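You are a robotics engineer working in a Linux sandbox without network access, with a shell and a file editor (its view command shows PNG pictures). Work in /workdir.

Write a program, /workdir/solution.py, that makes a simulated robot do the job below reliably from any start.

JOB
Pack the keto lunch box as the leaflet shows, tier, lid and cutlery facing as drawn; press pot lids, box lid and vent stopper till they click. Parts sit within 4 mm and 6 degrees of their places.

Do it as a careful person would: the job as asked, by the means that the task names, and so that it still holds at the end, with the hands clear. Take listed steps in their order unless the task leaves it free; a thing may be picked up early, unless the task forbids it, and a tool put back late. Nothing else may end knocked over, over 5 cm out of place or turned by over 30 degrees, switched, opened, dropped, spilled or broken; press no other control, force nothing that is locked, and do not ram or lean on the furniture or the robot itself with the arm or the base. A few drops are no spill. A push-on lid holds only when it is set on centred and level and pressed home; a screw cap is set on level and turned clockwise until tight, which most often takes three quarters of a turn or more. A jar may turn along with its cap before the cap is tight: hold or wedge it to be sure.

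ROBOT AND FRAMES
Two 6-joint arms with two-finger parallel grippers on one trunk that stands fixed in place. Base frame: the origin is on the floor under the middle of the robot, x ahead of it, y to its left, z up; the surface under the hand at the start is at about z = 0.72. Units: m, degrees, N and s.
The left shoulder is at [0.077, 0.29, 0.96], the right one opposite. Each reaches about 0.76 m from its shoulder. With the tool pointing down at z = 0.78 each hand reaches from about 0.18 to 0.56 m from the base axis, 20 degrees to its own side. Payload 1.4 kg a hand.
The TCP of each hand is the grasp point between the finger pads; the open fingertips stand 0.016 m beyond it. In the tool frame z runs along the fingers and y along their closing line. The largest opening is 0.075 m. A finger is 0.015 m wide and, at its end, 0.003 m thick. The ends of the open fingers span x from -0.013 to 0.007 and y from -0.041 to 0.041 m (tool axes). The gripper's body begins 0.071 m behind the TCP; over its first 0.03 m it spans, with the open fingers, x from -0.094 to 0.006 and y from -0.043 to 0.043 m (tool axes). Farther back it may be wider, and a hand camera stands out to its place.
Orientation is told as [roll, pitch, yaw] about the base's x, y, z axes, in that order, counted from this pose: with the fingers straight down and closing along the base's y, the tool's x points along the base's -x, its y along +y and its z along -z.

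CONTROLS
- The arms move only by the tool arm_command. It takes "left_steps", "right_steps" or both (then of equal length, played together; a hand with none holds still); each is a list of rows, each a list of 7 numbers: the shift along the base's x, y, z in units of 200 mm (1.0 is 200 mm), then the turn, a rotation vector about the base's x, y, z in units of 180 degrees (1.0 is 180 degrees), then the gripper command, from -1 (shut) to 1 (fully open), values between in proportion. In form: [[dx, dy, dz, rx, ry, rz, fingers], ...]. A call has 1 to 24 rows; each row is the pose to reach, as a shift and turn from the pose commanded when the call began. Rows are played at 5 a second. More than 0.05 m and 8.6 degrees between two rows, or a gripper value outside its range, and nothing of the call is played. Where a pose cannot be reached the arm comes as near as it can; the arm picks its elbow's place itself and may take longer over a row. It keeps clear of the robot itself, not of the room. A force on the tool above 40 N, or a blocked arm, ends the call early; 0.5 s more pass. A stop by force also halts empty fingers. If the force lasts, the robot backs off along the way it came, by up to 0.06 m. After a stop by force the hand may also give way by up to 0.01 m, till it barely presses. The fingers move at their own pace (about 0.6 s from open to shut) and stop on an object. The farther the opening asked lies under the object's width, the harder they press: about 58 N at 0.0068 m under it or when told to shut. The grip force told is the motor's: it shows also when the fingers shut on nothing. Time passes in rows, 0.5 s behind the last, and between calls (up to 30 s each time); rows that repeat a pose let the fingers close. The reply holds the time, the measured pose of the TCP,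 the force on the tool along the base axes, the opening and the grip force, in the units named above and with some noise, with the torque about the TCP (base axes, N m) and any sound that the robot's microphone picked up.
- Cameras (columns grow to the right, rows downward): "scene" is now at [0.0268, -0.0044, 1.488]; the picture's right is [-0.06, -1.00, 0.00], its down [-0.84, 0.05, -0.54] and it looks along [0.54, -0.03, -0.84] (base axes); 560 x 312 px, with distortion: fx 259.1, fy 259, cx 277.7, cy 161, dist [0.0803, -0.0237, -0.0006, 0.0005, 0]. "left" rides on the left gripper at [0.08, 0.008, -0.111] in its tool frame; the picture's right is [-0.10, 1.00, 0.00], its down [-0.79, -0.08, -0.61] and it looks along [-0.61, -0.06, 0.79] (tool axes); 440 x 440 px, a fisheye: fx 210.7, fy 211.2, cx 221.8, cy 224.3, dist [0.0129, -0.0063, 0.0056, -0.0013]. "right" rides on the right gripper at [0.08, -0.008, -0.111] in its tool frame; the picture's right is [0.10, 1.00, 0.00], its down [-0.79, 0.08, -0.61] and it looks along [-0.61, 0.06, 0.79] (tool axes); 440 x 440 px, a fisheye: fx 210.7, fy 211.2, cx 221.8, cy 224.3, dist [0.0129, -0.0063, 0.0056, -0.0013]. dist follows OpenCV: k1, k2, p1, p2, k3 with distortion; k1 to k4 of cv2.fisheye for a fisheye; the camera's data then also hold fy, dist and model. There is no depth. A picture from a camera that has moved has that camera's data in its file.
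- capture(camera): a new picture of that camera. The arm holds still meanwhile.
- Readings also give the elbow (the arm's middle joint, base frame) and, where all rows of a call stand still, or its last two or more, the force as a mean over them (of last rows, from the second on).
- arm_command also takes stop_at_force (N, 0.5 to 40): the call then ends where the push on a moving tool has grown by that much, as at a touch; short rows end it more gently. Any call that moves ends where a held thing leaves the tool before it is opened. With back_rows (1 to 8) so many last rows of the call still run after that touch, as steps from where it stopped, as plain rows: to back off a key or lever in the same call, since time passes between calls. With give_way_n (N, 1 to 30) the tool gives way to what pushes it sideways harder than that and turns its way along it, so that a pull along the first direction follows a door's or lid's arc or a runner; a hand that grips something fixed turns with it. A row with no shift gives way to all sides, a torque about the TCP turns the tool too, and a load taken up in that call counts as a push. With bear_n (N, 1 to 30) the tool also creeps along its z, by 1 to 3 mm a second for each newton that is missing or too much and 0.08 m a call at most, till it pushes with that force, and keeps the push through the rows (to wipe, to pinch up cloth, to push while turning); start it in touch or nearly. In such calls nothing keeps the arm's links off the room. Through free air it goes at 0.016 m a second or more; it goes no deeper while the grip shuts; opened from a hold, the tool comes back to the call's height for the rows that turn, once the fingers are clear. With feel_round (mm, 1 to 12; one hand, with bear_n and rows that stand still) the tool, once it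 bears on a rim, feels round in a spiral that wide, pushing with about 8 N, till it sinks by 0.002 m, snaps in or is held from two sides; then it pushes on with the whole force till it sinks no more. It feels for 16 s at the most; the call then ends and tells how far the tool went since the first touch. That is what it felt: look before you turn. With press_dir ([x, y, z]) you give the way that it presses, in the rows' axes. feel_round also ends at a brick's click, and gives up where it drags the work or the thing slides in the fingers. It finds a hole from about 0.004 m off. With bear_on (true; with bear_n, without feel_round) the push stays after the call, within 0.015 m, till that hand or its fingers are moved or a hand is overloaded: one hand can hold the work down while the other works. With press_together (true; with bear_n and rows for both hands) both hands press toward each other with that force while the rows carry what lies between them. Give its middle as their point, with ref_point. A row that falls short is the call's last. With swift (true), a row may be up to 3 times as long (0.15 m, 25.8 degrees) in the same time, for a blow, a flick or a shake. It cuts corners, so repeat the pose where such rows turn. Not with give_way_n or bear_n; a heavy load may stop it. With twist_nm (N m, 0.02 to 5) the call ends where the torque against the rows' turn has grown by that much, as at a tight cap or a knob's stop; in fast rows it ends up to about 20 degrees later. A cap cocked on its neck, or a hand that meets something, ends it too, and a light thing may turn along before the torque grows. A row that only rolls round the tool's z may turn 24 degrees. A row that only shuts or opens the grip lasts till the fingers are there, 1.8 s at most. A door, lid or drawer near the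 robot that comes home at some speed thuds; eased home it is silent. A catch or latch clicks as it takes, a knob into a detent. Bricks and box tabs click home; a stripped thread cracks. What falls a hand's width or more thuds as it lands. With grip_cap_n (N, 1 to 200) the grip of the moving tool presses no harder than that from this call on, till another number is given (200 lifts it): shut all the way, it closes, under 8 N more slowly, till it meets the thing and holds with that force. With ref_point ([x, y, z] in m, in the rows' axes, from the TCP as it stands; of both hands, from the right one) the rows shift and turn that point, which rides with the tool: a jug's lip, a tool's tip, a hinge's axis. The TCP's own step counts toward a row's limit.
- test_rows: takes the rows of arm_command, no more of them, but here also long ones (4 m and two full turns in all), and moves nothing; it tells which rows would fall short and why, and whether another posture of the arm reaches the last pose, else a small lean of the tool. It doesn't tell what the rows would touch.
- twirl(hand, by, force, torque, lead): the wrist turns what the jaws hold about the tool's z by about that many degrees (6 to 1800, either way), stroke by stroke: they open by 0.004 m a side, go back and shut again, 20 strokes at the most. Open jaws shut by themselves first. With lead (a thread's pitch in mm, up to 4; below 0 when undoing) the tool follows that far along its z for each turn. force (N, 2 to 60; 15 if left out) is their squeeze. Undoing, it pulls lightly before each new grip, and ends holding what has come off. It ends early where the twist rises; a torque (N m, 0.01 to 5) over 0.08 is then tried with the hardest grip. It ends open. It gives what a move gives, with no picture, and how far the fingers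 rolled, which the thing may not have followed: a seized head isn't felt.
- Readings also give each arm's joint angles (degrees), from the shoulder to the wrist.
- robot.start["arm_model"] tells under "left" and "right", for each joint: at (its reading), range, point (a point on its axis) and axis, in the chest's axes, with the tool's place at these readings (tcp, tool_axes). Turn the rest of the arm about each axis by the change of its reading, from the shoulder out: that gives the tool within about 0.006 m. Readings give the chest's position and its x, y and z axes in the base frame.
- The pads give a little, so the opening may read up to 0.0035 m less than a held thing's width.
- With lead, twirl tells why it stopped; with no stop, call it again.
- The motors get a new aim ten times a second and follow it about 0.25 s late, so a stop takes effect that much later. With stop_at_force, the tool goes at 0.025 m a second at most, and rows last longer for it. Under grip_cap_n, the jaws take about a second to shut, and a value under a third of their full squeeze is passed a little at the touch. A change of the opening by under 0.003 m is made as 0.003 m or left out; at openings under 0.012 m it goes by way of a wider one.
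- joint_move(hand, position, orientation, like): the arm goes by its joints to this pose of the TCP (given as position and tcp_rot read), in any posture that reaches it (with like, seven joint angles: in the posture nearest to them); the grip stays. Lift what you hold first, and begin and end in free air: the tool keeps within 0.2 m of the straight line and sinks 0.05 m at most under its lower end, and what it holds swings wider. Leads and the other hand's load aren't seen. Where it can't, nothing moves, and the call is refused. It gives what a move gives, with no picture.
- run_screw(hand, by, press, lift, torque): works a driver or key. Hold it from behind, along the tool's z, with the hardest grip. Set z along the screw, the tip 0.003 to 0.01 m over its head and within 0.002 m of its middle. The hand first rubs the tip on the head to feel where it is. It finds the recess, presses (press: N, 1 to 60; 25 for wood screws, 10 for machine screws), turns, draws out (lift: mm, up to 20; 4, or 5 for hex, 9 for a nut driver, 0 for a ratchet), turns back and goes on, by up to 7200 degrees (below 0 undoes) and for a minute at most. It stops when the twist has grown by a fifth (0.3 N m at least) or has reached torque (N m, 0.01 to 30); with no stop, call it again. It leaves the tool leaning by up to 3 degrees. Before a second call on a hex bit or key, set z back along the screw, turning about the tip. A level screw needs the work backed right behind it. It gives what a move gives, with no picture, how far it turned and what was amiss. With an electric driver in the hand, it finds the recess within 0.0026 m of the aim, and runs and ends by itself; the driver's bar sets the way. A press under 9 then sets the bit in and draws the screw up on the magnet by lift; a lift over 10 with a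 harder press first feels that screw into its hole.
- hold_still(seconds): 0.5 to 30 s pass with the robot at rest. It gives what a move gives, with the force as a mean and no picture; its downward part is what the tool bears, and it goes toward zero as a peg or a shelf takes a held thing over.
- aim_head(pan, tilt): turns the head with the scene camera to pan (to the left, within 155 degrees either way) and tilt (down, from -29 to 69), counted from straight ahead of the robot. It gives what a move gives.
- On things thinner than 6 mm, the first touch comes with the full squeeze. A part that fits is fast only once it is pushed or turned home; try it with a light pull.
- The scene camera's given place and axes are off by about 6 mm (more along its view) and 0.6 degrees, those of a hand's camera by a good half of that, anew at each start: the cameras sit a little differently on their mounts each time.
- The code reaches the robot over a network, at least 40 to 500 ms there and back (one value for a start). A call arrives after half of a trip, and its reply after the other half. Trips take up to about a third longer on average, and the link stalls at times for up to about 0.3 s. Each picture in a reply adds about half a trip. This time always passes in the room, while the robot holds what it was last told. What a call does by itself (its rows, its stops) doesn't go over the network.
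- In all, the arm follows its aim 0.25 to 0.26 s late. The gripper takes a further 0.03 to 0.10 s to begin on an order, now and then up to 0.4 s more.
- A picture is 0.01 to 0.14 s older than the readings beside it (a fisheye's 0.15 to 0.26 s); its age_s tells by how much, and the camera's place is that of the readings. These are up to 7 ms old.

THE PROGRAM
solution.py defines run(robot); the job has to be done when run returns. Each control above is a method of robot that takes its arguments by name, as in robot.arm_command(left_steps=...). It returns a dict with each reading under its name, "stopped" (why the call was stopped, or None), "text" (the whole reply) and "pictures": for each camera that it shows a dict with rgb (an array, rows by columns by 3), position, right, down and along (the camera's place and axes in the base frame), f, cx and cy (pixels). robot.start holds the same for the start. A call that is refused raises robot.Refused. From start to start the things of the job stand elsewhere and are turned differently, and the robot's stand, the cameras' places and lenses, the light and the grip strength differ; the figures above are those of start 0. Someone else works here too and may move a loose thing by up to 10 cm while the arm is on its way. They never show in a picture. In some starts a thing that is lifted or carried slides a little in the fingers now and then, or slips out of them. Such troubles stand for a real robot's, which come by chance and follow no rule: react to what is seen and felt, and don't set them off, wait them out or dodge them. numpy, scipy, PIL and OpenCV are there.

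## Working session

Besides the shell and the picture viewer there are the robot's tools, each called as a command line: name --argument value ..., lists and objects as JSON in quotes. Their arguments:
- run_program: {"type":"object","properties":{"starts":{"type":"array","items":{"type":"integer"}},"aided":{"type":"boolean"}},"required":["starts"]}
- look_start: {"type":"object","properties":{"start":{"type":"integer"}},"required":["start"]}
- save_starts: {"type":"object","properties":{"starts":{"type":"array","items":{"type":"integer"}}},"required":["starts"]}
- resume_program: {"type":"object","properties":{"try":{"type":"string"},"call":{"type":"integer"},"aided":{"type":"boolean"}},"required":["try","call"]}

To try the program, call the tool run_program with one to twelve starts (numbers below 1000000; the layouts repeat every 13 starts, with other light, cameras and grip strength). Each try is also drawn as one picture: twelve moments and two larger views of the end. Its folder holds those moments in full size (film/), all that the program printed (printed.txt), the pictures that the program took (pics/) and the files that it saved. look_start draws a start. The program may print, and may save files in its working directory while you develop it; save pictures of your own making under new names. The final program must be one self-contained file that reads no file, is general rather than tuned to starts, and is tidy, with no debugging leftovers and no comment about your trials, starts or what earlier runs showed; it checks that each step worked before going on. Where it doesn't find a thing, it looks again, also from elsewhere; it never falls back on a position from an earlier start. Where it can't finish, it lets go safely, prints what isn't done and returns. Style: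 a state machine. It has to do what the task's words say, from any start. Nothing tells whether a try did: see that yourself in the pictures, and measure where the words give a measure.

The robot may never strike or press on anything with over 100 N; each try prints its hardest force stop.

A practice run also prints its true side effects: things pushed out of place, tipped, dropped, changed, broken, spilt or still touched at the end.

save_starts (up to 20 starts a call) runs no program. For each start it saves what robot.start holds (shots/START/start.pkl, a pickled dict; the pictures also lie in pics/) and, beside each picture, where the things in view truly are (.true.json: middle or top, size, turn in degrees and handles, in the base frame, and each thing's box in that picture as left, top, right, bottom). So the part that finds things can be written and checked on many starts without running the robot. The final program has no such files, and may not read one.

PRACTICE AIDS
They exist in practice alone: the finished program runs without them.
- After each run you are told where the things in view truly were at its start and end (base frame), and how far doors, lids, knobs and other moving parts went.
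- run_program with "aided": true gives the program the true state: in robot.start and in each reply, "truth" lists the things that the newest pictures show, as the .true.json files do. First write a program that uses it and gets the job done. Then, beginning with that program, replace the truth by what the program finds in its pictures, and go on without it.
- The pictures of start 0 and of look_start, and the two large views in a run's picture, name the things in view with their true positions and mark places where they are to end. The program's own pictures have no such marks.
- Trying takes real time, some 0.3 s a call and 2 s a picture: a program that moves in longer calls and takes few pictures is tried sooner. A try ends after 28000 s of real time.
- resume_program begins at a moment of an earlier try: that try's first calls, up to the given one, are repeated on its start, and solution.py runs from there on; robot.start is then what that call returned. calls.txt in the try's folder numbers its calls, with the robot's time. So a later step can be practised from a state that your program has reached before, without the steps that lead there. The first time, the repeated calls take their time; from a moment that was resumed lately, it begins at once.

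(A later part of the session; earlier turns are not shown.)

```bash
cd /workdir; cat src/60_arm.py src/65_steps.py src/70_eyes.py
```

```text
# ---------------------------------------------------------------- arms

def hand_points(opening):
    """Points on the fingers, and on the gripper's body and camera, in the tool's frame."""
    fingers = []
    for z in np.arange(16, -71, -3.0):
        thick, far = np.interp(-z, [-16, 13, 50], [2.5, 7, 22.5]), np.interp(-z, [-16, -8, 70], [-7, -9, -82])
        fingers += [(x, side * (opening / MM / 2 + y), z) for x in np.linspace(far, 7, 4) for side in (-1, 1)
                    for y in (0, thick)]
    body = [(x, y, z) for x in range(-94, 7, 10) for y in range(-50, 51, 10) for z in (-71, -100)]
    body += [(x, y, z) for x in (58, 80, 102) for y in (-28, -14, 0, 14, 28) for z in (-92, -115, -140)]
    return np.array(fingers) * MM, np.array(body) * MM


class Stopped(Exception):
    """A move ended early."""


class Arm(Frame):
    """An arm whose pose is the true one of its tool: the readings, corrected by what the pictures have shown."""
    STAND, OFFSET, LASH, SAG, WOBBLE = (slice(6 * i, 6 * i + 6) for i in range(5))
    WOBBLES = np.array([0.12, 0.06, 0.06, 0.08, 0.1, 0.1]) * DEG
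    BIAS = spread(15, 25, 8, 4)
    FRICTION = np.array([0.9, 1.3, -1.25, 1.25, 1.15, 1.0]) * DEG

    def __init__(self, belief, robot, side):
        sigmas = np.r_[spread(4, 4, 0.8, 0.1), np.array([0.7, 1, 1, 1.2, 1.8, 1.5]) * DEG,
                       np.array([0.15, 0.04, 0.04, 0.04, 0.1, 0.05]) * DEG,
                       np.array([0, 0.1, 0.1, 0.3, 0.3, 0.1]) * DEG, self.WOBBLES]
        super().__init__(belief, None, np.eye(4), sigmas)
        self.robot, self.side, self.errors = robot, side, np.zeros(30)
        start, model = robot.start, robot.start["arm_model"][side]
        chest = pose(start["chest position"], np.transpose(start["chest axes"]))
        self.real = norm(np.array(model["axis"])) > 0.5
        self.axes = unit(np.array(model["axis"])[self.real]) @ chest[:3, :3].T
        self.pivots = apply(chest, model["point"])[self.real]
        self.rest = np.radians(model["at"])[self.real]
        self.limits = np.radians(model["range"])[self.real] + np.array([7, -7]) * DEG
        self.limits[2, 0] = 42 * DEG  # a straighter elbow makes friction read as a great force
        self.rest_pose = chest @ pose(model["tcp"], Rotation.from_matrix(np.transpose(model["tool_axes"])).as_matrix())
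        self.joints = self.wanted = self.ordered = self.rest
        self.bias = np.zeros(6)  # how far a command has to lie from where the tool is to come to rest
        self.opening, self.clicks = 0.075, 0
        self.mount = inv(self.read_pose(start)) @ Picture(start["pictures"][side]).camera
        self.camera = Frame(belief, self, self.mount, spread(3.5, 3.5, 0.3, 0.3))
        self.fingers = [Thing(belief, "finger", finger_shape(sign)) for sign in (-1, 1)]
        self.note(start)
        self.stay()

    def forward(self, joints):
        """The tool's pose at these joint angles, and the joints' twists."""
        T, twists = np.eye(4), np.zeros((6, 6))
        for j, (axis, pivot) in enumerate(zip(self.axes, self.pivots)):
            twists[:3, j], twists[3:, j] = apply(T, pivot), T[:3, :3] @ axis
            R = rot(axis * (joints[j] - self.rest[j]))
            T = T @ pose(pivot - R @ pivot, R)
        twists[:3] = np.cross(twists[:3].T, twists[3:].T).T
        return T @ self.rest_pose, twists

    def inverse(self, goal, joints, excess=0.0):
        """The joint angles near the given ones that come nearest to a pose, and how far they fall short."""
        scale, limits = np.array([1, 1, 1, 0.4, 0.4, 0.4]), self.limits + [-excess, excess]
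        for _ in range(25):
            T, twists = self.forward(joints)
            miss = scale * np.r_[goal[:3, 3] - T[:3, 3], rotvec(goal @ inv(T))]
            J = scale[:, None] * (adjoint(pose(-T[:3, 3])) @ twists)
            step = J.T @ np.linalg.solve(J @ J.T + (1e-6 + 0.02 * norm(miss)) * np.eye(6), miss)
            before, joints = joints, np.clip(joints + step / max(1, abs(step).max() / 0.5), *limits.T)
            if abs(joints - before).max() < 1e-4:
                break
        return joints, norm(miss)

    def posture(self, goal):
        """Joint angles for a true pose of the tool, or None where it is out of reach."""
        way = goal[:3, 3] - 0.19 * goal[:3, 2] - self.pivots[0]
        heading = np.arctan2(way[1], way[0])
        roll = wrap(heading / DEG - np.arctan2(-goal[0, 1], goal[1, 1]) / DEG) * DEG
        joints, miss = self.solve(goal, np.clip([heading, 0.5, 1.4, 1.0, 1.57, roll], *self.limits.T))
        return joints if miss < 0.3 * MM else None

    def solve(self, goal, joints):
        offset = self.errors[self.OFFSET] + self.errors[self.WOBBLE]
        joints, miss = self.inverse(inv(self.stand()) @ goal, joints + offset)
        return joints - offset - self.errors[self.SAG] * self.torques(joints), miss

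    def torques(self, joints):
        T, twists = self.forward(joints)
        return twists.T @ np.r_[-12 * Z, np.cross(apply(T, [-0.03, 0, -0.13]), -12 * Z)]

    def stand(self):
        return pose(self.pivots[0]) @ twist(self.errors[self.STAND]) @ pose(-self.pivots[0])

    def correct(self, step):
        self.errors = self.errors + step
        self.factors = np.array([np.ones(6), np.tanh((self.ordered - self.joints) / 0.003),
                                 self.torques(self.joints), np.ones(6)])
        T, self.twists = self.forward(self.joints + (self.errors[6:].reshape(4, 6) * self.factors).sum(0))
        self.local = self.stand() @ T

    def jacobian(self):
        J = np.zeros((6, len(self.belief.cov)))
        J[:, self.index] = np.hstack([adjoint(pose(self.pivots[0]))] + [self.twists * f for f in self.factors])
        return J

    def read_pose(self, reply):
        turn = Rotation.from_euler("xyz", reply[self.side + "_tcp_rot"], degrees=True).as_matrix()
        return pose(reply[self.side + "_position"], turn @ tool(0))

    def note(self, reply):
        """Takes in the readings of a reply."""
        self.reply = reply
        self.width, self.squeeze = reply[self.side + "_gripper_width"], reply[self.side + "_finger_force"]
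        for finger, sign in zip(self.fingers, (-1, 1)):
            finger.put(self, pose(sign * self.width / 2 * Y), np.zeros(6))
        self.arrive(self.read_pose(reply), np.radians(reply[self.side + "_joint angles"])[self.real])

    def arrive(self, read, near):
        before, (self.joints, _) = self.joints, self.inverse(read, near, 1)
        keep = np.exp(-np.sqrt(abs(self.joints - before).max() / (15 * DEG)))
        wobble = np.arange(self.index.start, self.index.stop)[self.WOBBLE]
        self.belief.cov[wobble] *= keep
        self.belief.cov[:, wobble] *= keep
        self.belief.cov[wobble, wobble] += (1 - keep**2) * self.WOBBLES**2
        self.errors[self.WOBBLE] *= keep
        self.correct(0)

    def play(self, path, **options):
        """Commands the joint angles of a path, one row each."""
        for first in range(0, len(path), 24):
            aims = [self.forward(joints)[0] for joints in path[first:first + 24]]
            aims = [pose(T[:3, 3] + self.bias[:3], rot(self.bias[3:]) @ T[:3, :3]) for T in aims]
            rows = [[*(T[:3, 3] - self.aim[:3, 3]) / 0.2, *rotvec(T @ inv(self.aim)) / np.pi,
                     np.clip(self.opening / 0.0375 - 1, -1, 1)] for T in aims]
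            reply = self.robot.arm_command(**{self.side + "_steps": np.array(rows).tolist()}, **options)
            self.aim, self.wanted = aims[-1], path[first + len(aims) - 1]
            self.ordered = self.inverse(self.aim, self.wanted, 1)[0]
            self.note(reply)
            self.clicks += "click" in reply["text"]
            if reply["stopped"] or "out of reach" in reply["text"]:
                self.stay()
                raise Stopped(reply["stopped"] or "out of reach")

    def stay(self):
        """Takes the pose that the tool has got to for the commanded one."""
        self.aim, self.wanted, self.bias = self.read_pose(self.reply), self.joints, np.zeros(6)

    def route(self, start, end, pace=0.035):
        """Joint angles that lead the tool from one posture to another, round the shoulder and without tipping it."""
        A, B = self.forward(start)[0], self.forward(end)[0]
        a, b = A[:3, 3] - self.pivots[0], B[:3, 3] - self.pivots[0]
        swing = wrap(np.arctan2(b[1], b[0]) - np.arctan2(a[1], a[0]), 2 * np.pi)
        turn, rough = B[:3, :3] @ A[:3, :3].T, (end - start) @ [1, 0, 0, 0, 0, -1]
        yaw = rough + wrap(np.arctan2(turn[1, 0] - turn[0, 1], turn[0, 0] + turn[1, 1]) - rough, 2 * np.pi)
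        tip = rotvec(rot(-yaw * Z) @ turn)
        length = max(norm(b - a) / pace, (abs(yaw) + norm(tip)) / (3.2 * pace))
        count, path = int(1.25 * length) + 1, [start]
        for t in np.arange(1, count) / count:
            t -= np.sin(2 * np.pi * t) / 30
            position = self.pivots[0] + rot(t * swing * Z) @ (a + t * (rot(-swing * Z) @ b - a))
            path.append(self.inverse(pose(position, rot(t * yaw * Z) @ rot(t * tip) @ A[:3, :3]), path[-1])[0])
        return self.bridged(path + [end])

    def bridged(self, path):
        """The path behind its first posture, with rows put in where a step is too long for one."""
        rows = []
        for start, end in zip(path, path[1:]):
            step = untwist(inv(self.forward(start)[0]) @ self.forward(end)[0])
            count = int(max(norm(step[:3]) / 0.04, norm(step[3:]) / 0.125, norm(end - start) / 0.17)) + 1
            rows += [start + (end - start) * (i + 1) / count for i in range(count)]
        return rows

    def move(self, *goals, pace=0.035, **options):
        """Goes through true poses of the tool, each drawn toward the shoulder where it lies out of reach."""
        path = [self.wanted]
        for goal in goals:
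            inward = unit((self.pivots[0] - goal[:3, 3]) * [1, 1, 0])
            postures = (self.posture(shifted(goal, far * inward)) for far in np.arange(0, 0.08, 0.008))
            end = next((joints for joints in postures if joints is not None), None)
            path += self.route(path[-1], self.solve(goal, path[-1])[0] if end is None else end, pace)
        self.play(path[1:] + path[-1:], **options)

    def glide(self, goal, rows=3, shake=1.0):
        """Goes a short way under a tremor, which frees the joints from their friction and then dies away."""
        self.shiver(self.solve(goal, self.wanted)[0], rows, shake)

    def shiver(self, end, rows, shake):
        start = self.wanted
        A, B = self.forward(start)[0], self.forward(end)[0]
        way = untwist(inv(A) @ B)
        rows = max(rows, int(norm(way[:3]) / 0.008), int(norm(way[3:]) / 0.03))
        if rows > 16:
            self.play(self.route(start, self.inverse(A @ twist(way * (1 - 8 / rows)), start)[0], 0.02))
            return self.shiver(end, 8, shake)
        path = [self.inverse(A @ twist(way * (i + 1) / rows), start)[0] for i in range(rows)] + [end] * (24 - rows)
        tremor = shake * self.FRICTION
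        tremor[1] *= np.interp(norm(B[:2, 3] - self.pivots[0, :2]), [0.25, 0.6], [1, 1.45])
        amounts = np.r_[np.interp(np.arange(23), [max(0, rows - 8), 22], [1, 0.25]), 0]
        self.play([joints + (-1) ** i * amounts[i] * tremor for i, joints in enumerate(path)])

    def ease(self, goal, within, tries=3):
        """Glides to a pose in free air until the tool rests that near it."""
        for _ in range(tries):
            self.glide(goal)
            miss = self.miss(goal)
            off = norm(miss * [1, 1, 0.4, 0.08, 0.08, 0.08])
            self.bias = np.clip(self.bias + miss * (0.85 if off > 5 * MM else 0.5), -self.BIAS, self.BIAS)
            if off < within:
                return

    def miss(self, goal):
        return np.r_[goal[:3, 3] - self.position, rotvec(goal @ inv(self.pose))]

    def relax(self):
        """Takes the push off whatever the tool touches."""
        self.bias = np.zeros(6)
        self.play([self.joints])

    def open(self, opening):
        self.opening = min(opening, 0.075)
        self.play([self.wanted] * 3)

    def shut(self, force):
        """Shuts the fingers till they hold with that force."""
        self.opening = 0
        for _ in range(5):
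            before = self.width
            self.play([self.wanted] * 6, grip_cap_n=force)
            if self.squeeze > 0.7 * min(force, 50) and (force > 20 or abs(self.width - before) < 0.5 * MM):
                return

    def leeway(self, joints):
        """How far the hand's camera stays off the robot's body at these joint angles."""
        x, y, z = apply(self.forward(joints)[0], self.mount[:3, 3])
        return max(x - 0.19, z - 0.867, abs(y) - 0.45)

    def press(self, force):
        """Leans straight down till the tool pushes with about that force: the soft joints give a millimetre a newton."""
        for _ in range(3):
            missing = force - self.reply[self.side + "_force"][2]
            if missing > 2:
                lower = shifted(self.forward(self.wanted)[0], -0.85 * missing * MM * Z)
                self.shiver(self.inverse(lower, self.wanted)[0], 8, 0.5)
# ---------------------------------------------------------------- the leaflet

def grip(height, width, force=200, spots=((0, 0, 0),)):
    """Where the fingertips take a part: their height over its foot, and spots as (x, y, heading of the tool)."""
    return SimpleNamespace(height=height * MM, width=width * MM, force=force, spots=spots)


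def step(name, base, at, entry, click=False, tip=0):
    """A part's place on its base. It is aligned `entry` above it, and set down tipped by `tip` where the hand
    needs the room."""
    return SimpleNamespace(name=name, base=base, place=pose(np.array(at) * MM), entry=entry * MM, click=click, tip=tip,
                           thing=None, tries=0)


WALLS = [(x * side, y * side, heading + flip) for x, y, heading in ((0, 76.4, 0), (121.3, 0, 90))
         for side in (-1, 1) for flip in (0, 180)]
SOFT = 5
GRIPS = {
    "box": grip(34, 3, spots=WALLS), "tier": grip(22, 3, spots=WALLS), "lid": grip(16, 12, spots=((0, 0, 0), (0, 0, 180))),
    "cradle": grip(30, 5), "ice pack": grip(13, 50, spots=((0, 0, 90),)), "pot": grip(28, 44, 12),
    "egg": grip(20, 43, SOFT), "cheese": grip(9, 44, SOFT), "pot lid": grip(7, 49, 25), "divider": grip(42, 3),
    "almond cup": grip(19, 51, SOFT), "olive cup": grip(19, 51, SOFT), "blueberry cup": grip(19, 51, SOFT),
    "stopper": grip(13, 21), "spoon": grip(3, 10, 20, ((-12, 0, 0), (-12, 0, 180))),
    "fork": grip(3, 10, 20, ((-12, 0, 0), (-12, 0, 180)))}
LYING = {"box": 0, "egg": 10, "spoon": 15, "fork": 15}  # millimetres over the table where not on the bare tray


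def leaflet():
    """The steps in their order. A base is given by the number of its step; x runs to the right, y to the back."""
    steps = [step("box", None, (0, 0, 0), 15),
             step("cradle", 0, (0, 0, 4), 8), step("ice pack", 0, (80, 0, 4), 9, tip=11),
             step("pot", 0, (-80.3, 36, 4), 12), step("pot", 0, (-80.3, -36, 4), 12),
             step("egg", 1, (0, 36, 1.5), 10), step("egg", 1, (0, -36, 1.5), 10),
             step("cheese", 0, (80, 35.5, 21.5), 7), step("cheese", 0, (80, -35.5, 21.5), 7),
             step("pot lid", 3, (0, 0, 36), 10, True), step("pot lid", 4, (0, 0, 36), 10, True),
             step("divider", 0, (-39.7, 0, 4), 74), step("divider", 0, (39.7, 0, 4), 74),
             step("tier", 0, (0, 0, 66), 11),
             step("almond cup", 13, (-78, 0, 7.4), 10), step("olive cup", 13, (0, 0, 7.4), 10),
             step("blueberry cup", 13, (78, 0, 7.4), 10),
             step("lid", 13, (0, 0, 42), 11, True),
             step("stopper", 17, (95.2, 0, 9.3), 11, True),
             step("spoon", 17, (0, 46, 14.5), 13), step("fork", 17, (0, -46, 14.5), 13)]
    for one in steps:
        if one.name == "divider":
            one.place = one.place @ pose(yaw=90)
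    return steps
# ---------------------------------------------------------------- seeing

class Bench:
    """The table as the robot knows it: its arms, its cameras and the things of the job."""
    AREA = 0.22, 0.74, -0.66, 0.62

    def __init__(self, robot, names):
        self.robot, self.belief = robot, Belief()
        self.arms = {side: Arm(self.belief, robot, side) for side in ("left", "right")}
        self.things = [Thing(self.belief, name, SHAPES[name])
                       for name in sorted(names, key=lambda name: -SHAPES[name].reach)]
        self.light = {name: Picture(data).table_light() for name, data in robot.start["pictures"].items()}
        self.head = Frame(self.belief, None, Picture(robot.start["pictures"]["scene"]).camera, spread(6, 9, 0.6, 0.6))
        self.picture = self.camera = None
        self.fingers = []

    @property
    def known(self):
        return [thing for thing in self.things if thing.known]

    def capture(self, arm=None):
        """Takes a picture with an arm's camera, once the arm is at rest, or with the head's."""
        name = arm.side if arm else "scene"
        for _ in range(3):
            self.picture = Picture(self.robot.capture(camera=name)["pictures"][name], self.light[name])
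            if not arm:
                break
            before = arm.position
            arm.arrive(self.picture.camera @ inv(arm.mount), arm.joints)
            if norm(arm.position - before) < 1.5 * MM:
                break
        self.camera, self.fingers = (arm.camera, arm.fingers) if arm else (self.head, [])

    def others(self, *things):
        return [thing for thing in self.known + self.fingers if thing not in things]

    def look(self, arm, *suspects):
        """Takes a picture and corrects the belief by it. The suspects may have moved since they were last seen."""
        self.capture(arm)
        steady = [thing for thing in self.known if thing not in suspects]
        if arm and arm.opening > 0.07:
            steady += self.fingers
        self.belief.observe(self.picture, self.camera, steady, self.others(*steady))
        for thing in steady:
            self.review(thing)
        for thing in suspects:
            self.follow(thing)

    def review(self, thing):
        """Forgets a loose thing that twice hasn't been where it should."""
        if thing.seen:
            thing.strikes = 0
        elif thing.shown > 25 and thing.match < 0.15 and norm(thing.position - self.camera.position) < 0.4:
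            thing.strikes += 1
            thing.known &= thing.strikes < 2 or thing.parent is not None or thing.packed

    def follow(self, thing):
        """Takes a thing to have moved only where that fits the picture clearly better."""
        best, slack = -np.inf, 0
        for times in (0, 0.4, 1, 3):
            self.belief.fit(self.picture, self.camera, [thing], self.others(thing), times**2 * thing.freedom)
            if thing.support > 1.08 * best + 2.5 and (thing.seen or not times):
                best, slack = thing.support * thing.seen, times**2 * thing.freedom
        if thing.held and not slack.any():
            self.belief.fit(self.picture, self.camera, [thing], self.others(thing))
        else:
            self.belief.observe(self.picture, self.camera, [thing], self.others(thing), slack)

    def explained(self, thing, T):
        """Whether a known thing stands in that place, or one of like colour covers it in the picture."""
        middle, eye = apply(T, thing.shape.middle)[None], self.camera.position
        for other in self.known:
            back = inv(other.pose)
            if other.shape.gap(apply(back, middle)) < 8 * MM:
                return True
            alike = other.shape.colour[:2] @ thing.shape.colour[:2] > 0.9 or other.name == "tier"
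            if alike and other.shape.hides(apply(back, eye), apply(back, 2 * middle - eye))[0]:
                return True
        return False

    def candidates(self, thing, area, height):
        """Qualities and poses at which an unknown thing fits the last picture, standing as on its tray to within
        `height` millimetres."""
        doubt = spread(3 + 40 * thing.shape.reach, height, 0.2, 4 * (thing.shape.period > 0))
        if thing.name == "divider":
            doubt[3] = 3 * DEG
        floor, found = TABLE + LYING.get(thing.name, 8) * MM, []
        for score, T in self.picture.search(self.camera.pose, thing.shape, floor, area):
            if score > 0.35 and not self.explained(thing, T):
                thing.put(None, T, doubt)
                self.belief.fit(self.picture, self.camera, [thing], self.others(thing))
                if thing.seen and thing.match > 0.45:
                    found.append((score + thing.match + 4 * thing.shape.reach, thing.name, T, doubt))
        return found

    def find(self, area=AREA, height=0.3):
        """Seeks the unknown things in the last picture: the large ones first, lest a bit of one pass for a small one,
        and the small ones, which look alike, from near by and in rivalry."""
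        missing = {thing.name: thing for thing in self.things if not thing.known}
        groups = [[thing] for thing in missing.values() if not thing.shape.small]
        groups.append([thing for thing in missing.values() if thing.shape.small])
        for group in groups:
            options = [option for thing in group for option in self.candidates(thing, area, height)]
            for _, name, T, doubt in sorted(options, key=lambda option: -option[0]):
                thing = next((thing for thing in self.things if thing.name == name and not thing.known), None)
                if thing and not self.explained(thing, T):
                    thing.put(None, T, doubt)
                    self.belief.observe(self.picture, self.camera, [thing], self.others(thing))
                    thing.known, thing.strikes = True, 1
                    self.face(thing)

    def face(self, thing):
        """Tells the two ends of a thing apart by what fits the last picture better."""
        if thing.shape.period < 360:
            return
        local, supports = thing.local, []
        for turn in (0, 180):
            thing.local = local @ pose(yaw=turn)
            self.belief.fit(self.picture, self.camera, [thing], self.others(thing))
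            supports.append(thing.support)
        thing.local = local
        if supports[1] > supports[0] + 4:
            thing.put(thing.parent, local @ pose(yaw=180), spread(3, 0.5, 0.2, 1))
        self.belief.observe(self.picture, self.camera, [thing], self.others(thing))

    def room(self, points, but=()):
        """How far the points stay off the known things."""
        gaps = [0.05]
        for thing in self.known:
            local = apply(inv(thing.pose), points)
            near = norm(local - thing.shape.middle) < thing.shape.reach + 0.03
            if near.any() and thing not in but:
                gaps.append(thing.shape.gap(local[near]))
        return min(gaps)

    def top(self, but=None):
        """The height of the tallest thing."""
        return max([TABLE + 0.07] + [apply(thing.pose, thing.shape.corners)[:, 2].max()
                                     for thing in self.known if thing is not but])

    def free_spot(self, thing, wish):
        """The pose nearest to a wished place at which a thing, facing the robot, keeps off the others' trays."""
        low, high = thing.shape.low - 0.023, thing.shape.high + 0.023
        plan = np.mgrid[low[0]:high[0]:45j, low[1]:high[1]:30j, 0.014:0.022:2j].reshape(3, -1).T
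        shifts = sorted(np.mgrid[-0.08:0.001:0.004, -0.06:0.061:0.02].reshape(2, -1).T, key=lambda s: norm(s * [1, 0.5]))
        spots = [pose([*(wish + shift), TABLE], yaw=-90) for shift in shifts]
        return next((T for T in spots if self.room(apply(T, plan), [thing]) > 0), spots[len(spots) // 2])
```

```bash
cd /workdir; cat src/80_job.py; cat dev/hook.py dev/lib.py dev/mk.py dev/build.sh dev/lg.sh
```

```text
# ---------------------------------------------------------------- the job

class Job:
    """The state machine. Each state is a method that returns the next state."""
    STATION = np.array([0.335, -0.38])  # where the right arm packs the box with ease
    RELAY = np.array([0.31, 0.04])  # where both arms reach
    PARKS = dict(left=pose([0.25, 0.47, 0.98], tool(0)), right=pose([0.25, -0.5, 0.98], tool(0)))
    VIEWS = [("left", pose([0.5, 0.38, 0.93], tool(10, 12))), ("left", pose([0.48, 0.15, 0.92], tool(-35, 12))),
             ("right", pose([0.51, -0.47, 0.92], tool(-20, 15))), ("right", pose([0.5, -0.28, 0.9], tool(25, 12))),
             ("right", pose([0.47, -0.08, 0.92], tool(20, 15)))]

    def __init__(self, robot):
        self.steps = leaflet()
        self.bench = Bench(robot, [step.name for step in self.steps])
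        self.arm = self.bench.arms["right"]
        self.done = self.attempts = 0
        self.step = self.thing = self.base = self.place = self.grasp = self.origin = None
        self.relaying = False

    # ---- poses

    @property
    def goal(self):
        return self.base.pose @ self.place if self.base else self.place

    @property
    def root(self):
        """The box, on which the base rides."""
        return self.steps[0].thing

    @property
    def entry(self):
        return 0.015 if self.relaying else self.step.entry

    @property
    def held(self):
        return self.thing is not None and self.thing.held

    @property
    def proud(self):
        """How high the thing stands above where it is to be set down."""
        return (self.thing.pose - self.setting(self.goal))[2, 3]

    @property
    def gripping(self):
        """Whether the fingers rest on something as wide as the thing."""
        return self.arm.width > 1.2 * MM and abs(self.arm.width - GRIPS[self.thing.name].width) < 7 * MM

    def settled(self, T):
        """The pose after a thing that was let go has come to rest level."""
        return pose([*apply(T, self.thing.shape.middle[2] / 2 * Z)[:2], self.place[2, 3]], yaw=yaw_of(T))

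    def setting(self, goal, height=0.0, aside=3 * MM):
        """The pose in which the thing is brought down on a goal, that high above it. A thing that is tipped comes
        down `aside` toward its high side."""
        if self.relaying or not self.step.tip:
            return shifted(goal, height * Z)
        outward = np.sign(dot(goal[:3, 0], self.base.pose[:3, 0]))
        edge = outward * self.thing.shape.low[0] * X
        tipped = pose(edge + outward * aside * X, rot(-outward * self.step.tip * DEG * Y)) @ pose(-edge)
        return shifted(goal @ tipped, height * Z)

    def carrying(self, T):
        """The tool's pose that brings the held thing to this pose."""
        return T @ inv(self.thing.local)

    def raised(self, T):
        """The pose straight above at which hand and load pass over everything."""
        points = np.vstack(hand_points(self.arm.opening))
        margin = 0.025
        if self.held:
            points = np.vstack([points, apply(self.thing.local, self.thing.shape.corners)])
            margin += 0.04 * (self.thing.name == "box")
        lowest = apply(T, points)[:, 2].min()
        return shifted(T, max(0, self.bench.top(self.thing if self.held else None) + margin - lowest) * Z)

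    def travel(self, T):
        self.arm.move(self.raised(self.arm.pose), self.raised(T), T)

    def use(self, side):
        if self.arm.side != side:
            self.travel(self.PARKS[self.arm.side])
            self.arm = self.bench.arms[side]

    # ---- choosing a grasp

    def merit(self, arm, T, hand, own):
        """How well the arm reaches a pose of the tool, with room round the hand; None where it doesn't."""
        fingers, body = hand
        points = apply(T, np.vstack(hand))
        room = min(self.bench.room(points, [self.thing]), apply(T, body)[:, 2].min() - TABLE - 0.012,
                   self.thing.shape.gap(apply(inv(own) @ T, body)))
        if room < -0.5 * MM:
            return None
        joints = arm.posture(T)
        if joints is None or arm.leeway(joints) < 0.012 or arm.posture(shifted(T, 0.06 * Z)) is None:
            return None
        spare = min(np.minimum(joints - arm.limits[:, 0], arm.limits[:, 1] - joints).min() / DEG,
                    arm.leeway(joints) / (2 * MM) - 6, 12)
        return 8 * np.tanh(room / (6 * MM)) + spare / 4 - abs(joints[5]) - 2 * abs(joints[4] - np.pi / 2)

    def best_turn(self, arm, T, grasp, opening, setting=lambda T: T):
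        """The merit of the best among the turns that leave a thing at this pose looking the same, and that turn."""
        hand, options = hand_points(opening), []
        for turn in range(0, 360, self.thing.shape.period or 12):
            own = setting(T @ pose(yaw=turn))
            merit = self.merit(arm, own @ grasp, hand, own)
            if merit is not None:
                options.append((merit, turn))
        return max(options, default=None)

    def choose_grasp(self, arm):
        """Settles on the grasp that suits best both where the thing is and where it goes."""
        hold, options = GRIPS[self.thing.name], []
        for x, y, heading in hold.spots:
            for lean in range(0, 49, 4):
                grasp = pose([x * MM, y * MM, hold.height], tool(heading, lean)) @ pose(-PINCH)
                pick = self.best_turn(arm, self.thing.pose, grasp, hold.width + 0.016)
                put = pick and self.best_turn(arm, self.goal, grasp, hold.width + 0.006, self.setting)
                if put:
                    cost = lean / 6 + np.hypot(x, y) / 8
                    options.append((pick[0] + put[0] - cost, pose(yaw=pick[1]) @ grasp, put[1] - pick[1]))
        if options:
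            _, self.grasp, turn = max(options, key=lambda option: option[0])
            self.place = self.place @ pose(yaw=turn)
        return bool(options)

    # ---- states

    def survey(self):
        """Finds the things with the head's camera, and gauges both arms on them."""
        bench = self.bench
        for side, arm in bench.arms.items():
            arm.move(self.PARKS[side])
        bench.capture()
        bench.find()
        for side, view in self.VIEWS:
            self.use(side)
            self.travel(view)
            bench.look(self.arm)
            bench.find()
        return self.next_step

    def next_step(self):
        if self.done == len(self.steps):
            return self.finish
        self.step = step = self.steps[self.done]
        if step.thing is None:
            taken = [other.thing for other in self.steps]
            free = [thing for thing in self.bench.things if thing.name == step.name and thing not in taken]
            step.thing = min(free, key=lambda thing: (not thing.known, norm(thing.position[:2] - self.STATION)))
        self.thing = step.thing
        step.tries += 1
        if step.tries > 6:
            return self.finish
        return self.plan if self.thing.known else self.seek

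    def seek(self):
        """Looks for the step's thing from all sides."""
        bench = self.bench
        self.travel(self.PARKS[self.arm.side])
        bench.look(None)
        for side, view in self.VIEWS[::-1]:
            bench.find(height=5)
            if self.thing.known:
                break
            self.use(side)
            self.travel(view)
            bench.look(self.arm)
        return self.next_step

    def plan(self):
        """Picks the arm and the grasp. What the right arm can't reach, the left lays down for it."""
        step, bench = self.step, self.bench
        self.relaying = False
        if step.base is None:
            self.base, self.place = None, bench.free_spot(self.thing, self.STATION)
        else:
            self.base, self.place = self.steps[step.base].thing, step.place
        if self.choose_grasp(bench.arms["right"]):
            self.use("right")
            return self.approach
        self.relaying, self.base, self.place = True, None, bench.free_spot(self.thing, self.RELAY)
        if self.choose_grasp(bench.arms["left"]):
            self.use("left")
            return self.approach
        self.thing.known = False
        return self.next_step

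    def approach(self):
        """Hovers over the thing and makes sure of its pose."""
        arm, thing, bench = self.arm, self.thing, self.bench
        arm.opening = 0.075
        self.travel(self.raised(thing.pose @ self.grasp))
        before = thing.pose
        bench.look(arm, thing)
        if thing.seen:
            bench.face(thing)
        else:
            thing.known = False
            x, y = thing.position[:2]
            bench.find((x - 0.13, x + 0.13, y - 0.13, y + 0.13), 3)
        moved = untwist(inv(before) @ thing.pose)
        if not thing.known or norm(moved[:3]) > 0.012 or abs(moved[5]) > 10 * DEG:
            return self.next_step
        return self.pick

    def pick(self):
        arm, thing, bench, hold = self.arm, self.thing, self.bench, GRIPS[self.thing.name]
        arm.opening = min(0.075, hold.width + 0.018)
        arm.ease(shifted(thing.pose @ self.grasp, (thing.shape.high[2] - hold.height + 0.012) * Z), 4 * MM, 2)
        before = thing.position
        bench.look(arm, thing)
        if not thing.seen or norm(thing.position - before) > 8 * MM:
            return self.next_step
        arm.ease(thing.pose @ self.grasp, 1.7 * MM)
        self.origin, self.attempts, arm.clicks = thing.pose, 0, 0
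        arm.shut(hold.force)
        if not self.gripping:
            return self.withdraw
        thing.clamp(arm, self.grasp)
        bench.look(arm)
        arm.glide(shifted(arm.pose, 0.025 * Z), 10, 0.6)
        return self.carry

    def carry(self):
        arm, thing, bench = self.arm, self.thing, self.bench
        arm.move(self.raised(arm.pose))
        bench.look(arm, thing)
        if not (self.gripping and thing.seen):
            return self.lost
        hover = self.raised(self.carrying(self.setting(self.goal)))
        if thing.shape.reach > 0.1 and self.base:
            hover = hover @ pose(np.copysign(0.06, thing.local[1, 3]) * Y)
        self.travel(hover)
        self.watch()
        if not (self.gripping and thing.seen):
            return self.lost
        arm.ease(self.raised(self.carrying(self.setting(self.goal, self.entry))), 3 * MM, 2)
        return self.align

    def watch(self):
        self.bench.look(self.arm, *([self.root] if self.base else []), self.thing)

    def align(self):
        """Brings the thing just above its place."""
        arm, thing = self.arm, self.thing
        within = 1.1 * MM if self.base else 5 * MM
        for _ in range(4):
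            arm.ease(self.carrying(self.setting(self.goal, self.entry)), within)
            self.watch()
            if not (self.gripping and thing.seen):
                return self.lost
            if norm(arm.miss(self.carrying(self.setting(self.goal, self.entry)))[:2]) < 1.2 * within:
                break
        return self.lower

    def lower(self):
        """Lets the thing down in stages, and starts anew where it catches on something."""
        arm, clicks = self.arm, self.step.click and not self.relaying
        self.attempts += 1
        for height in [*np.arange(self.entry - 0.012, 0.035, -0.012), -3 * MM]:
            arm.glide(self.carrying(self.setting(self.goal, height)), 12, 0.8)
            if self.proud > max(height, 0) + 5 * MM:
                break
        if self.step.tip and not self.relaying:
            arm.glide(self.carrying(self.setting(self.goal, -2 * MM, -1.5 * MM)), 10, 0.8)
        self.watch()
        if self.base and self.proud > (7 if clicks else 3) * MM and self.attempts < 4:
            arm.glide(shifted(arm.pose, (self.entry - self.proud) * Z), 10, 0.6)
            return self.align
        return self.press if clicks else self.release

    def press(self):
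        for force in (12, 22, 31):
            if not self.arm.clicks:
                self.arm.press(force)
                self.watch()
        return self.release

    def release(self):
        self.arm.relax()
        self.thing.unclamp(self.base)
        self.withdraw()
        return self.check

    def withdraw(self):
        arm = self.arm
        arm.open(max(arm.width + 0.008, 0.016))
        arm.glide(shifted(arm.pose, 0.03 * Z), 12, 0.6)
        arm.move(self.raised(arm.pose))
        return self.next_step

    def check(self):
        thing = self.thing
        thing.put(thing.parent, self.settled(thing.local), spread(1.5, 1, 0.7, 1.5 * (thing.shape.period > 0)))
        thing.freedom = thing.variance(3, 3, 4, 3)
        self.watch()
        if self.relaying:
            return self.next_step
        self.done, thing.packed = self.done + 1, True
        return self.next_step

    def lost(self):
        return self.finish

    def recover(self):
        return self.finish

    def finish(self):
        self.travel(self.PARKS[self.arm.side])
        if self.done < len(self.steps):
            print("not done:", ", ".join(step.name for step in self.steps[self.done:]))

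    def advance(self, state):
        try:
            return state()
        except (Stopped, self.bench.robot.Refused):
            return None if state == self.finish else self.recover


def run(robot):
    job = Job(robot)
    state = job.survey
    while state:
        state = job.advance(state)
import os, pickle, time, traceback, builtins
np.set_printoptions(precision=1,suppress=True,linewidth=200)
NAMES={'upper tier':'tier','dip pot':'pot','hard boiled egg':'egg','waxed cheese round':'cheese','lunch fork':'fork','lunch spoon':'spoon','egg cradle':'cradle'}
LOG=None if globals().get('OFFLINE') else open('log.txt','w')
def log(*a): builtins.print(*a,file=LOG,flush=True)
def show(d): return f'{d[:3]*1e3}{d[3:]/DEG}'
class Spy:
    def __init__(s,r): s.r=r; s.start=r.start; s.Refused=r.Refused; s.n=0; s.truth=r.start.get('truth'); s.t=0; s.data=[]; s.tape=[]
    def __getattr__(s,name):
        def call(**k):
            rep=getattr(s.r,name)(**k); s.n+=1; s.truth=rep.get('truth') or s.truth; s.t=rep.get('t',s.t)
            if OPT.get('tape'): s.tape.append((name,k,rep))
            if name=='arm_command':
                extra=[l for l in rep['text'].split('\n') if l.strip() and not l.startswith(('t:','left_','right_','chest ','head pan','left joints','right joints','truth'))]; s.F=rep['right_force']
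                o={a:b for a,b in k.items() if 'steps' not in a}; h='left' if 'left_steps' in k else 'right'
                if extra or o: log(f'    #{s.n}',o,extra,'w',rep[h+'_gripper_width'],'g',rep[h+'_finger_force'],'F',rep[h+'_force'])
            return rep
        return call
FITS=[]
_fit=Belief.fit
def fit_(self,picture,*a,**k):
    f=_fit(self,picture,*a,**k)
    if f:
        key=tuple(id(t) for t in a[1]); FITS[:]=[x for x in FITS if x[0]!=key]; FITS.append((key,f))
    return f
Belief.fit=fit_
_look=Bench.look
def look_(self,arm,*sus,**k):
    del FITS[:]; before=[t.local for t in sus]; cam0=arm.pose if arm else np.eye(4)
    _look(self,arm,*sus,**k); spy=self.robot; J=spy.job
    im=cv2.resize((self.picture.rgb*1.25)[...,::-1].clip(0,255).astype(np.uint8),None,fx=1.5,fy=1.5,interpolation=cv2.INTER_CUBIC)
    for p,f in FITS:
        for q,w in zip(f.rim.pixel,f.share): cv2.circle(im,tuple(int(v) for v in ((q+.5)*1.5-.5)*16),10,(0,255,0) if w>.5 else (0,0,255),-1,cv2.LINE_AA,4)
    cv2.putText(im,f'{spy.n} {spy.state}',(5,18),0,.6,(255,255,255)); cv2.imwrite(f'o{spy.n:04d}.jpg',im[:500])
    msg=f'  look #{spy.n} cam{(arm.position-cam0[:3,3])*1e3 if arm else ""}'
    for t,b in zip(sus,before):
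        msg+=f' | {t.name} {t.shown} {t.match:.2f} d{show(untwist(inv(b)@t.local))}'
    if J.thing is not None and J.thing.known and spy.truth:
        c=apply(J.thing.pose,Z*J.thing.shape.high[2]/2); tr=[t for t in spy.truth if NAMES.get(t['name'],t['name'])==J.thing.name]
        if tr:
            t=min(tr,key=lambda t:norm(c-t['centre'])); msg+=f" | err{(c-t['centre'])*1e3} tilt {tilt_of(J.thing.pose):.1f}/{t['tilt']}"
    if J.thing is not None and J.place is not None and spy.state not in('approach','pick','seek','survey'): msg+=' | off'+show(untwist(inv(J.goal)@J.thing.pose))+f' Fz {J.arm.reply[J.arm.side+"_force"][2]} w {J.arm.width*1e3:.1f}'
    log(msg)
Bench.look=look_
_ease=Arm.glide
def glide_(self,goal,*a,**k):
    _ease(self,goal,*a,**k); log(f'    glide #{self.robot.n} miss',show(self.miss(goal)),'bias',show(self.bias),'F',self.reply[self.side+'_force'])
Arm.glide=glide_
def report(J,spy):
    for t in J.bench.things:
        c=apply(t.pose,Z*t.shape.high[2]/2); tr=[u for u in (spy.start.get('truth') or []) if NAMES.get(u['name'],u['name'])==t.name]
        log('   ',t.name,t.known,c*1e3,f'{yaw_of(t.pose):.1f}',(c-min(tr,key=lambda u:norm(c-u['centre']))['centre'])*1e3 if tr else '')
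import io,zlib,base64,sys,types
class Pk(pickle.Pickler):
    def persistent_id(s,o):
        if isinstance(o,Spy): return ('spy',)
        if isinstance(o,Shape): return ('shape',next((n for n,v in SHAPES.items() if v is o),int(np.sign(o.middle[1]))))
        if isinstance(o,Picture): return ('pic',{**o.__dict__,'rgb':cv2.imencode('.png',(o.rgb*o.light).round().astype(np.uint8))[1].tobytes()})
def dumps(o): f=io.BytesIO(); Pk(f).dump(o); return zlib.compress(f.getvalue(),1)
def loads(b,spy=None):
    class Un(pickle.Unpickler):
        def find_class(s,m,n): return globals()[n] if m==Job.__module__ or m=='<run_path>' else super().find_class(m,n)
        def persistent_load(s,p):
            if p[0]=='spy': return spy
            if p[0]=='shape': return SHAPES[p[1]] if p[1] in SHAPES else finger_shape(p[1])
            o=Picture.__new__(Picture); o.__dict__.update(p[1]); o.rgb=cv2.imdecode(np.frombuffer(o.rgb,np.uint8),1).astype(np.float32)/np.float32(o.light); return o
    return Un(io.BytesIO(zlib.decompress(b))).load()
_pi=Picture.__init__
def pi_(s,d,light=1.0): _pi(s,d,light); s.light=light
Picture.__init__=pi_
_cap=Bench.capture
def cap_(self,arm=None):
    _cap(self,arm)
    if OPT.get('dump'): open(f'l{self.robot.n:04d}.pkl','wb').write(dumps((self.robot.job,self.robot.state,self.robot.truth)))
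Bench.capture=cap_
def run(robot):
    m=types.ModuleType(Job.__module__); m.__dict__.update(globals()); sys.modules[Job.__module__]=m
    spy=Spy(robot); t0=time.time()
    if 'resume' in OPT:
        J,name=loads(base64.b64decode(OPT['resume']),spy); spy.job=J; spy.n=OPT['call']; state=getattr(J,OPT.get('state',name))
        for a,b in zip(J.steps,leaflet()): a.place,a.entry,a.tip=b.place,b.entry,b.tip
        J.only=OPT.get('only',getattr(J,'only',None))
    else:
        J=spy.job=Job(spy); state=J.survey
        J.only=OPT.get('sets',{}).get(tuple(robot.start['left_position']))
    try:
        while state:
            spy.state=state.__name__
            if spy.state=='next_step':
                while J.only and J.done<len(J.steps) and J.done not in J.only: J.done+=1
            if spy.state in('next_step','align','press','lower'):
                open(f's{spy.n:04d}.pkl','wb').write(dumps((J,spy.state)))
                if J.done>=OPT.get('stop',99): break
            log(f'{spy.state} {J.done} {J.thing.name if J.thing else ""} #{spy.n} t={spy.t:.0f} real={time.time()-t0:.0f}')
            state=J.advance(state)
            if spy.state=='survey': report(J,spy)
            if spy.state=='check' and spy.truth:
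                for t in spy.truth:
                    if NAMES.get(t['name'],t['name'])==J.thing.name and norm(np.array(t['centre'])-J.thing.position)<.08: log('  truth',t['centre'],t['foot_top_z'],t['yaw'],t['tilt'])
            if spy.state=='plan' and J.grasp is not None:
                T=J.thing.pose@J.grasp; U=J.goal@J.grasp
                log('  grasp',J.arm.side,'lean %.0f'%(180-tilt_of(T)),'yaw %.0f -> %.0f'%(wrap(yaw_of(T)+180),wrap(yaw_of(U)+180)),T[:3,3]*1e3,U[:3,3]*1e3)
    except Exception as e:
        log(traceback.format_exc()); builtins.print('CRASH',repr(e))
    builtins.print('done',J.done,'real %.0f'%(time.time()-t0))
import pickle,os,sys,glob,time,json
for _f in sorted(glob.glob('/workdir/src/[0-8]*.py')): exec(compile(open(_f).read(),_f,'exec'))
np.set_printoptions(precision=2,suppress=True,linewidth=200)
def draw(pic,rim,s=2):
    im=cv2.resize(pic.rgb[...,::-1].clip(0,255).astype(np.uint8),None,fx=s,fy=s,interpolation=cv2.INTER_CUBIC)
    for p,w in zip(rim.pixel,getattr(rim,'share',np.ones(len(rim.pixel)))): cv2.circle(im,tuple(int(v) for v in ((p+.5)*s-.5)*16),12,(0,255,0) if w>.5 else (0,0,255),-1,cv2.LINE_AA,4)
    return im
def montage(ims,n,name='a'):
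    ims=list(ims)+[ims[0]*0]*(-len(ims)%n); cv2.imwrite(f'/workdir/v/{name}.png',np.vstack([np.hstack(ims[i:i+n]) for i in range(0,len(ims),n)]))
NAMES={'upper tier':'tier','dip pot':'pot','hard boiled egg':'egg','waxed cheese round':'cheese','lunch fork':'fork','lunch spoon':'spoon','egg cradle':'cradle'}
def truth_list(things):
    return [(NAMES.get(t['name'],t['name']),pose([*t['centre'][:2],t['foot_top_z'][0]],yaw=t['yaw'])) for t in things]
def true_world(i):
    O=[]
    for f in sorted(glob.glob(f'/workdir/shots/{i%13}/pics/*.true.json')):
        for n,T in truth_list(json.load(open(f))['things']):
            if not any(n==m and norm(T[:3,3]-U[:3,3])<.01 for m,U in O): O.append((n,T))
    d=dict(O); R=d['cradle']@pose([-.474,.28,0]); Tt=d['tier']
    return O+[('box',pose([.6053,-.0498,.72],yaw=-90)),('lid',Tt@pose([0,.1886,0])),('pot lid',R@pose([.6365,-.394,0])),('pot lid',R@pose([.6365,-.47,0])),('stopper',pose([.4645,-.1403,.728])),
      ('right tray',R@pose([.5543,-.4,-.008])),('middle tray',pose([.435,-.0506,.72])),('left tray',Tt@pose([0,.094,-.008]))]
def load_pics(d):
    out=[]
    for f in sorted(glob.glob(f'/workdir/runs/{d}/pics/*.png'),key=lambda f:(int(os.path.basename(f).split('_')[0]),f)):
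        if not os.path.exists(f[:-3]+'json'): continue
        j=json.load(open(f[:-3]+'json')); j['rgb']=cv2.imread(f)[...,::-1]; b=os.path.basename(f)[:-4].split('_'); j['call']=int(b[0]); j['cam']=b[1]; out.append(j)
    return out
def start_of(i):
    class Rb: start=pickle.load(open(f'/workdir/shots/{i}/start.pkl','rb'))
    return Rb
def replay(run,i,extra=None):
    """EKF over a recorded tour; gives views with per-picture refitted poses of the things in the camera's frame"""
    B=Belief(); arms={h:Arm(B,start_of(i),h) for h in('left','right')}; things=[]
    for a in arms.values(): a.limits[2,0]=0.05
    for n,T in true_world(i):
        if 'tray' in n: continue
        t=Thing(B,n,SHAPES[n]); s=spread(3,.3,.1,1) if n in('box','lid','pot lid','stopper') else spread(.4,.3,.1,.3)
        if n=='divider': s=np.array([.001,.002,.0003,.06,.002,.01])
        t.put(None,T,s); things.append(t)
    views=[]; pics=load_pics(run); light={}
    for p in pics:
        if p['cam']=='scene': continue
        light.setdefault(p['cam'],Picture(p).table_light())
    for p in pics:
        if p['cam']=='scene': continue
        a=arms[p['cam']]; pic=Picture(p,light[p['cam']]); T=pic.camera@inv(a.mount)
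        e=a.errors.copy(); a.errors=e*0; q=a.posture(T); a.errors=e
        if q is None: q=a.inverse(T,a.joints)[0]
        a.wanted=q; a.arrive(T,q)
        before=a.camera.pose
        B.observe(pic,a.camera,things+a.fingers)
        views.append(dict(p=p,pic=pic,cam=p['cam'],call=p['call'],C=a.camera.pose,tool=a.pose,rim=B.rim,jump=untwist(inv(before)@a.camera.pose),
                          seen={k:(t.shown,round(t.match,2)) for k,t in enumerate(things) if t.shown>=10},rel=[inv(a.camera.pose)@t.pose for t in things]))
    return B,arms,things,views
def ortho(v,k,area,z,s=6,axes=(0,1,2)):
    T=v['rel'][k]; x=np.arange(area[0],area[1],1/s); y=np.arange(area[3],area[2],-1/s)
    P=np.zeros((len(y),len(x),3)); P[...,axes[0]]=x; P[...,axes[1]]=y[:,None]; P[...,axes[2]]=z
    Q=apply(T,P*MM); px=v['pic'].project(Q); im=v['pic'].sample(px); ok=v['pic'].shows(px)&(Q[...,2]>0)
    return im*ok[...,None]
def grid(im,area,s=6,step=10,gain=1.0):
    im=np.ascontiguousarray((im*gain)[...,::-1].clip(0,255).astype(np.uint8)); o=im.copy()
    for x in range(int(np.ceil(area[0]/step))*step,int(area[1])+1,step):
        u=int((x-area[0])*s); cv2.line(o,(u,0),(u,im.shape[0]),(255,255,255),1); cv2.putText(im,str(x),(u+2,10),0,.35,(0,255,255))
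    for y in range(int(np.ceil(area[2]/step))*step,int(area[3])+1,step):
        u=int((area[3]-y)*s); cv2.line(o,(0,u),(im.shape[1],u),(255,255,255),1); cv2.putText(im,str(y),(2,u-2),0,.35,(0,255,255))
    return cv2.addWeighted(im,.85,o,.15,0)
def load_views():
    V=pickle.load(open('/workdir/dev/views.pkl','rb'))
    for v in V: v['pic']=Picture(v['p'],v['light'])
    return V
def best_views(V,name,point,n,normal=Z,minmatch=.6,hide=True):
    R=[]
    for v in V:
        for k,nm in enumerate(v['names']):
            if nm!=name or v['match'][k]<minmatch: continue
            Q=apply(v['rel'][k],np.array(point)*MM); eye=inv(v['rel'][k])[:3,3]
            if not v['pic'].shows(v['pic'].project(Q)) or Q[2]<0: continue
            if hide and any(SHAPES[m].hides(inv(T)[:3,3],apply(inv(T),Q[None]),-.001)[0] for m,T in zip(v['names'],v['rel'])): continue
            R.append((dot(unit(eye-np.array(point)*MM),normal)/norm(Q)**2,v,k))
    R.sort(key=lambda r:-r[0]); return [(v,k) for _,v,k in R[:n]]
class Tape:
    class Refused(Exception): pass
    def __init__(s,run): s.start,s.tape=pickle.load(open(f'/workdir/runs/{run}/tape.pkl','rb')); s.n=0
    def __getattr__(s,name):
        def call(**k):
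            while s.tape[s.n][0]!=name:
                if name=='arm_command': return s.last
                s.n+=1
            s.n+=1; r=s.tape[s.n-1][2]
            if name=='arm_command': s.last=r
            return r
        return call
OFFLINE=True; OPT={}
_h=open('/workdir/dev/hook.py').read(); exec(_h[_h.index('import io,zlib'):_h.index('_cap=Bench')])
class Spy: pass
def look_at(run,call): return loads(open(glob.glob(f'/workdir/runs/{run}*')[0]+f'/l{call:04d}.pkl','rb').read())
# mk.py [key=value ...]  sets={start:[steps]}  resume=run:call
import sys,pickle,base64,glob,os
O={}
for a in sys.argv[1:]:
    k,v=a.split('=',1)
    if k=='sets': O[k]={tuple(pickle.load(open(f'/workdir/shots/{s}/start.pkl','rb'))['left_position']):l for s,l in eval(v).items()}
    elif k=='resume':
        r,c=v.split(':'); O[k]=base64.b64encode(open(glob.glob(f'/workdir/runs/{r}*')[0]+f'/s{int(c):04d}.pkl','rb').read()).decode(); O['call']=int(c)
    else: O[k]=eval(v)
open('/workdir/dev/opt.py','w').write('OPT='+repr(O)+'\n'); os.system('/workdir/dev/build.sh hook.py opt.py')
#!/bin/bash
# build.sh [extra dev files]
cd /workdir
for f in src/[0-9]*.py; do cat $f; echo; echo; done > /tmp/sol.py
for f in "$@"; do cat dev/$f; echo; done >> /tmp/sol.py
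python3 - <<'P'
s=open('/tmp/sol.py').read().rstrip()+'\n'
compile(s,'s','exec'); open('/workdir/solution.py','w').write(s)
P
#!/bin/bash
# lg.sh RUN fromcall tocall [g]
f=$(ls -d /workdir/runs/$1*|head -1)/log.txt
python3 - "$f" $2 $3 $4 <<'P'
import sys,re
n=0
for l in open(sys.argv[1]):
    m=re.search(r'#(\d+)',l); n=int(m.group(1)) if m else n
    if not int(sys.argv[2])<=n<=int(sys.argv[3]): continue
    if len(sys.argv)<5 and ('glide' in l or "'grip_cap_n'" in l and "[]" in l): continue
    if re.match(r'    [a-z ]+ True',l): continue
    l=re.sub(r' real=\d+','',l); l=re.sub(r'\[ +','[',l); l=re.sub(r' +',' ',l); l=re.sub(r'-?0\. ','0 ',l); l=re.sub(r'-?0\.\]','0]',l); l=l.replace(' ]',']').replace('d[0 0 0][0 0 0]','d0')
    print(l.rstrip()[:260])
P
```

```bash
cd /workdir; ls runs | tail -30; ls v | head -50; ls start0 start0/pics; ls runs/018_start0 | head -20
```

```text
012_start1
012_start10
012_start11
012_start12
012_start3
012_start4
012_start6
012_start7
012_start8
012_start9
013_start1
014_start0
014_start2
014_start3
014_start4
014_start5
015_start3
015_start5
015_start7
016_start3
016_start5
016_start7
017_start0
017_start3
018_start0
018_start2
018_start3
018_start4
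018_start5
019_start1
a.png
b.png
g0.png
g1.png
start0:
pics

start0/pics:
000_left.json
000_left.png
000_right.json
000_right.png
000_scene.json
000_scene.png
calls.txt
film
film.png
l0003.pkl
l0006.pkl
l0008.pkl
l0011.pkl
l0013.pkl
l0015.pkl
l0017.pkl
l0020.pkl
l0023.pkl
l0026.pkl
l0028.pkl
l0032.pkl
l0034.pkl
l0039.pkl
l0042.pkl
l0044.pkl
l0047.pkl
```

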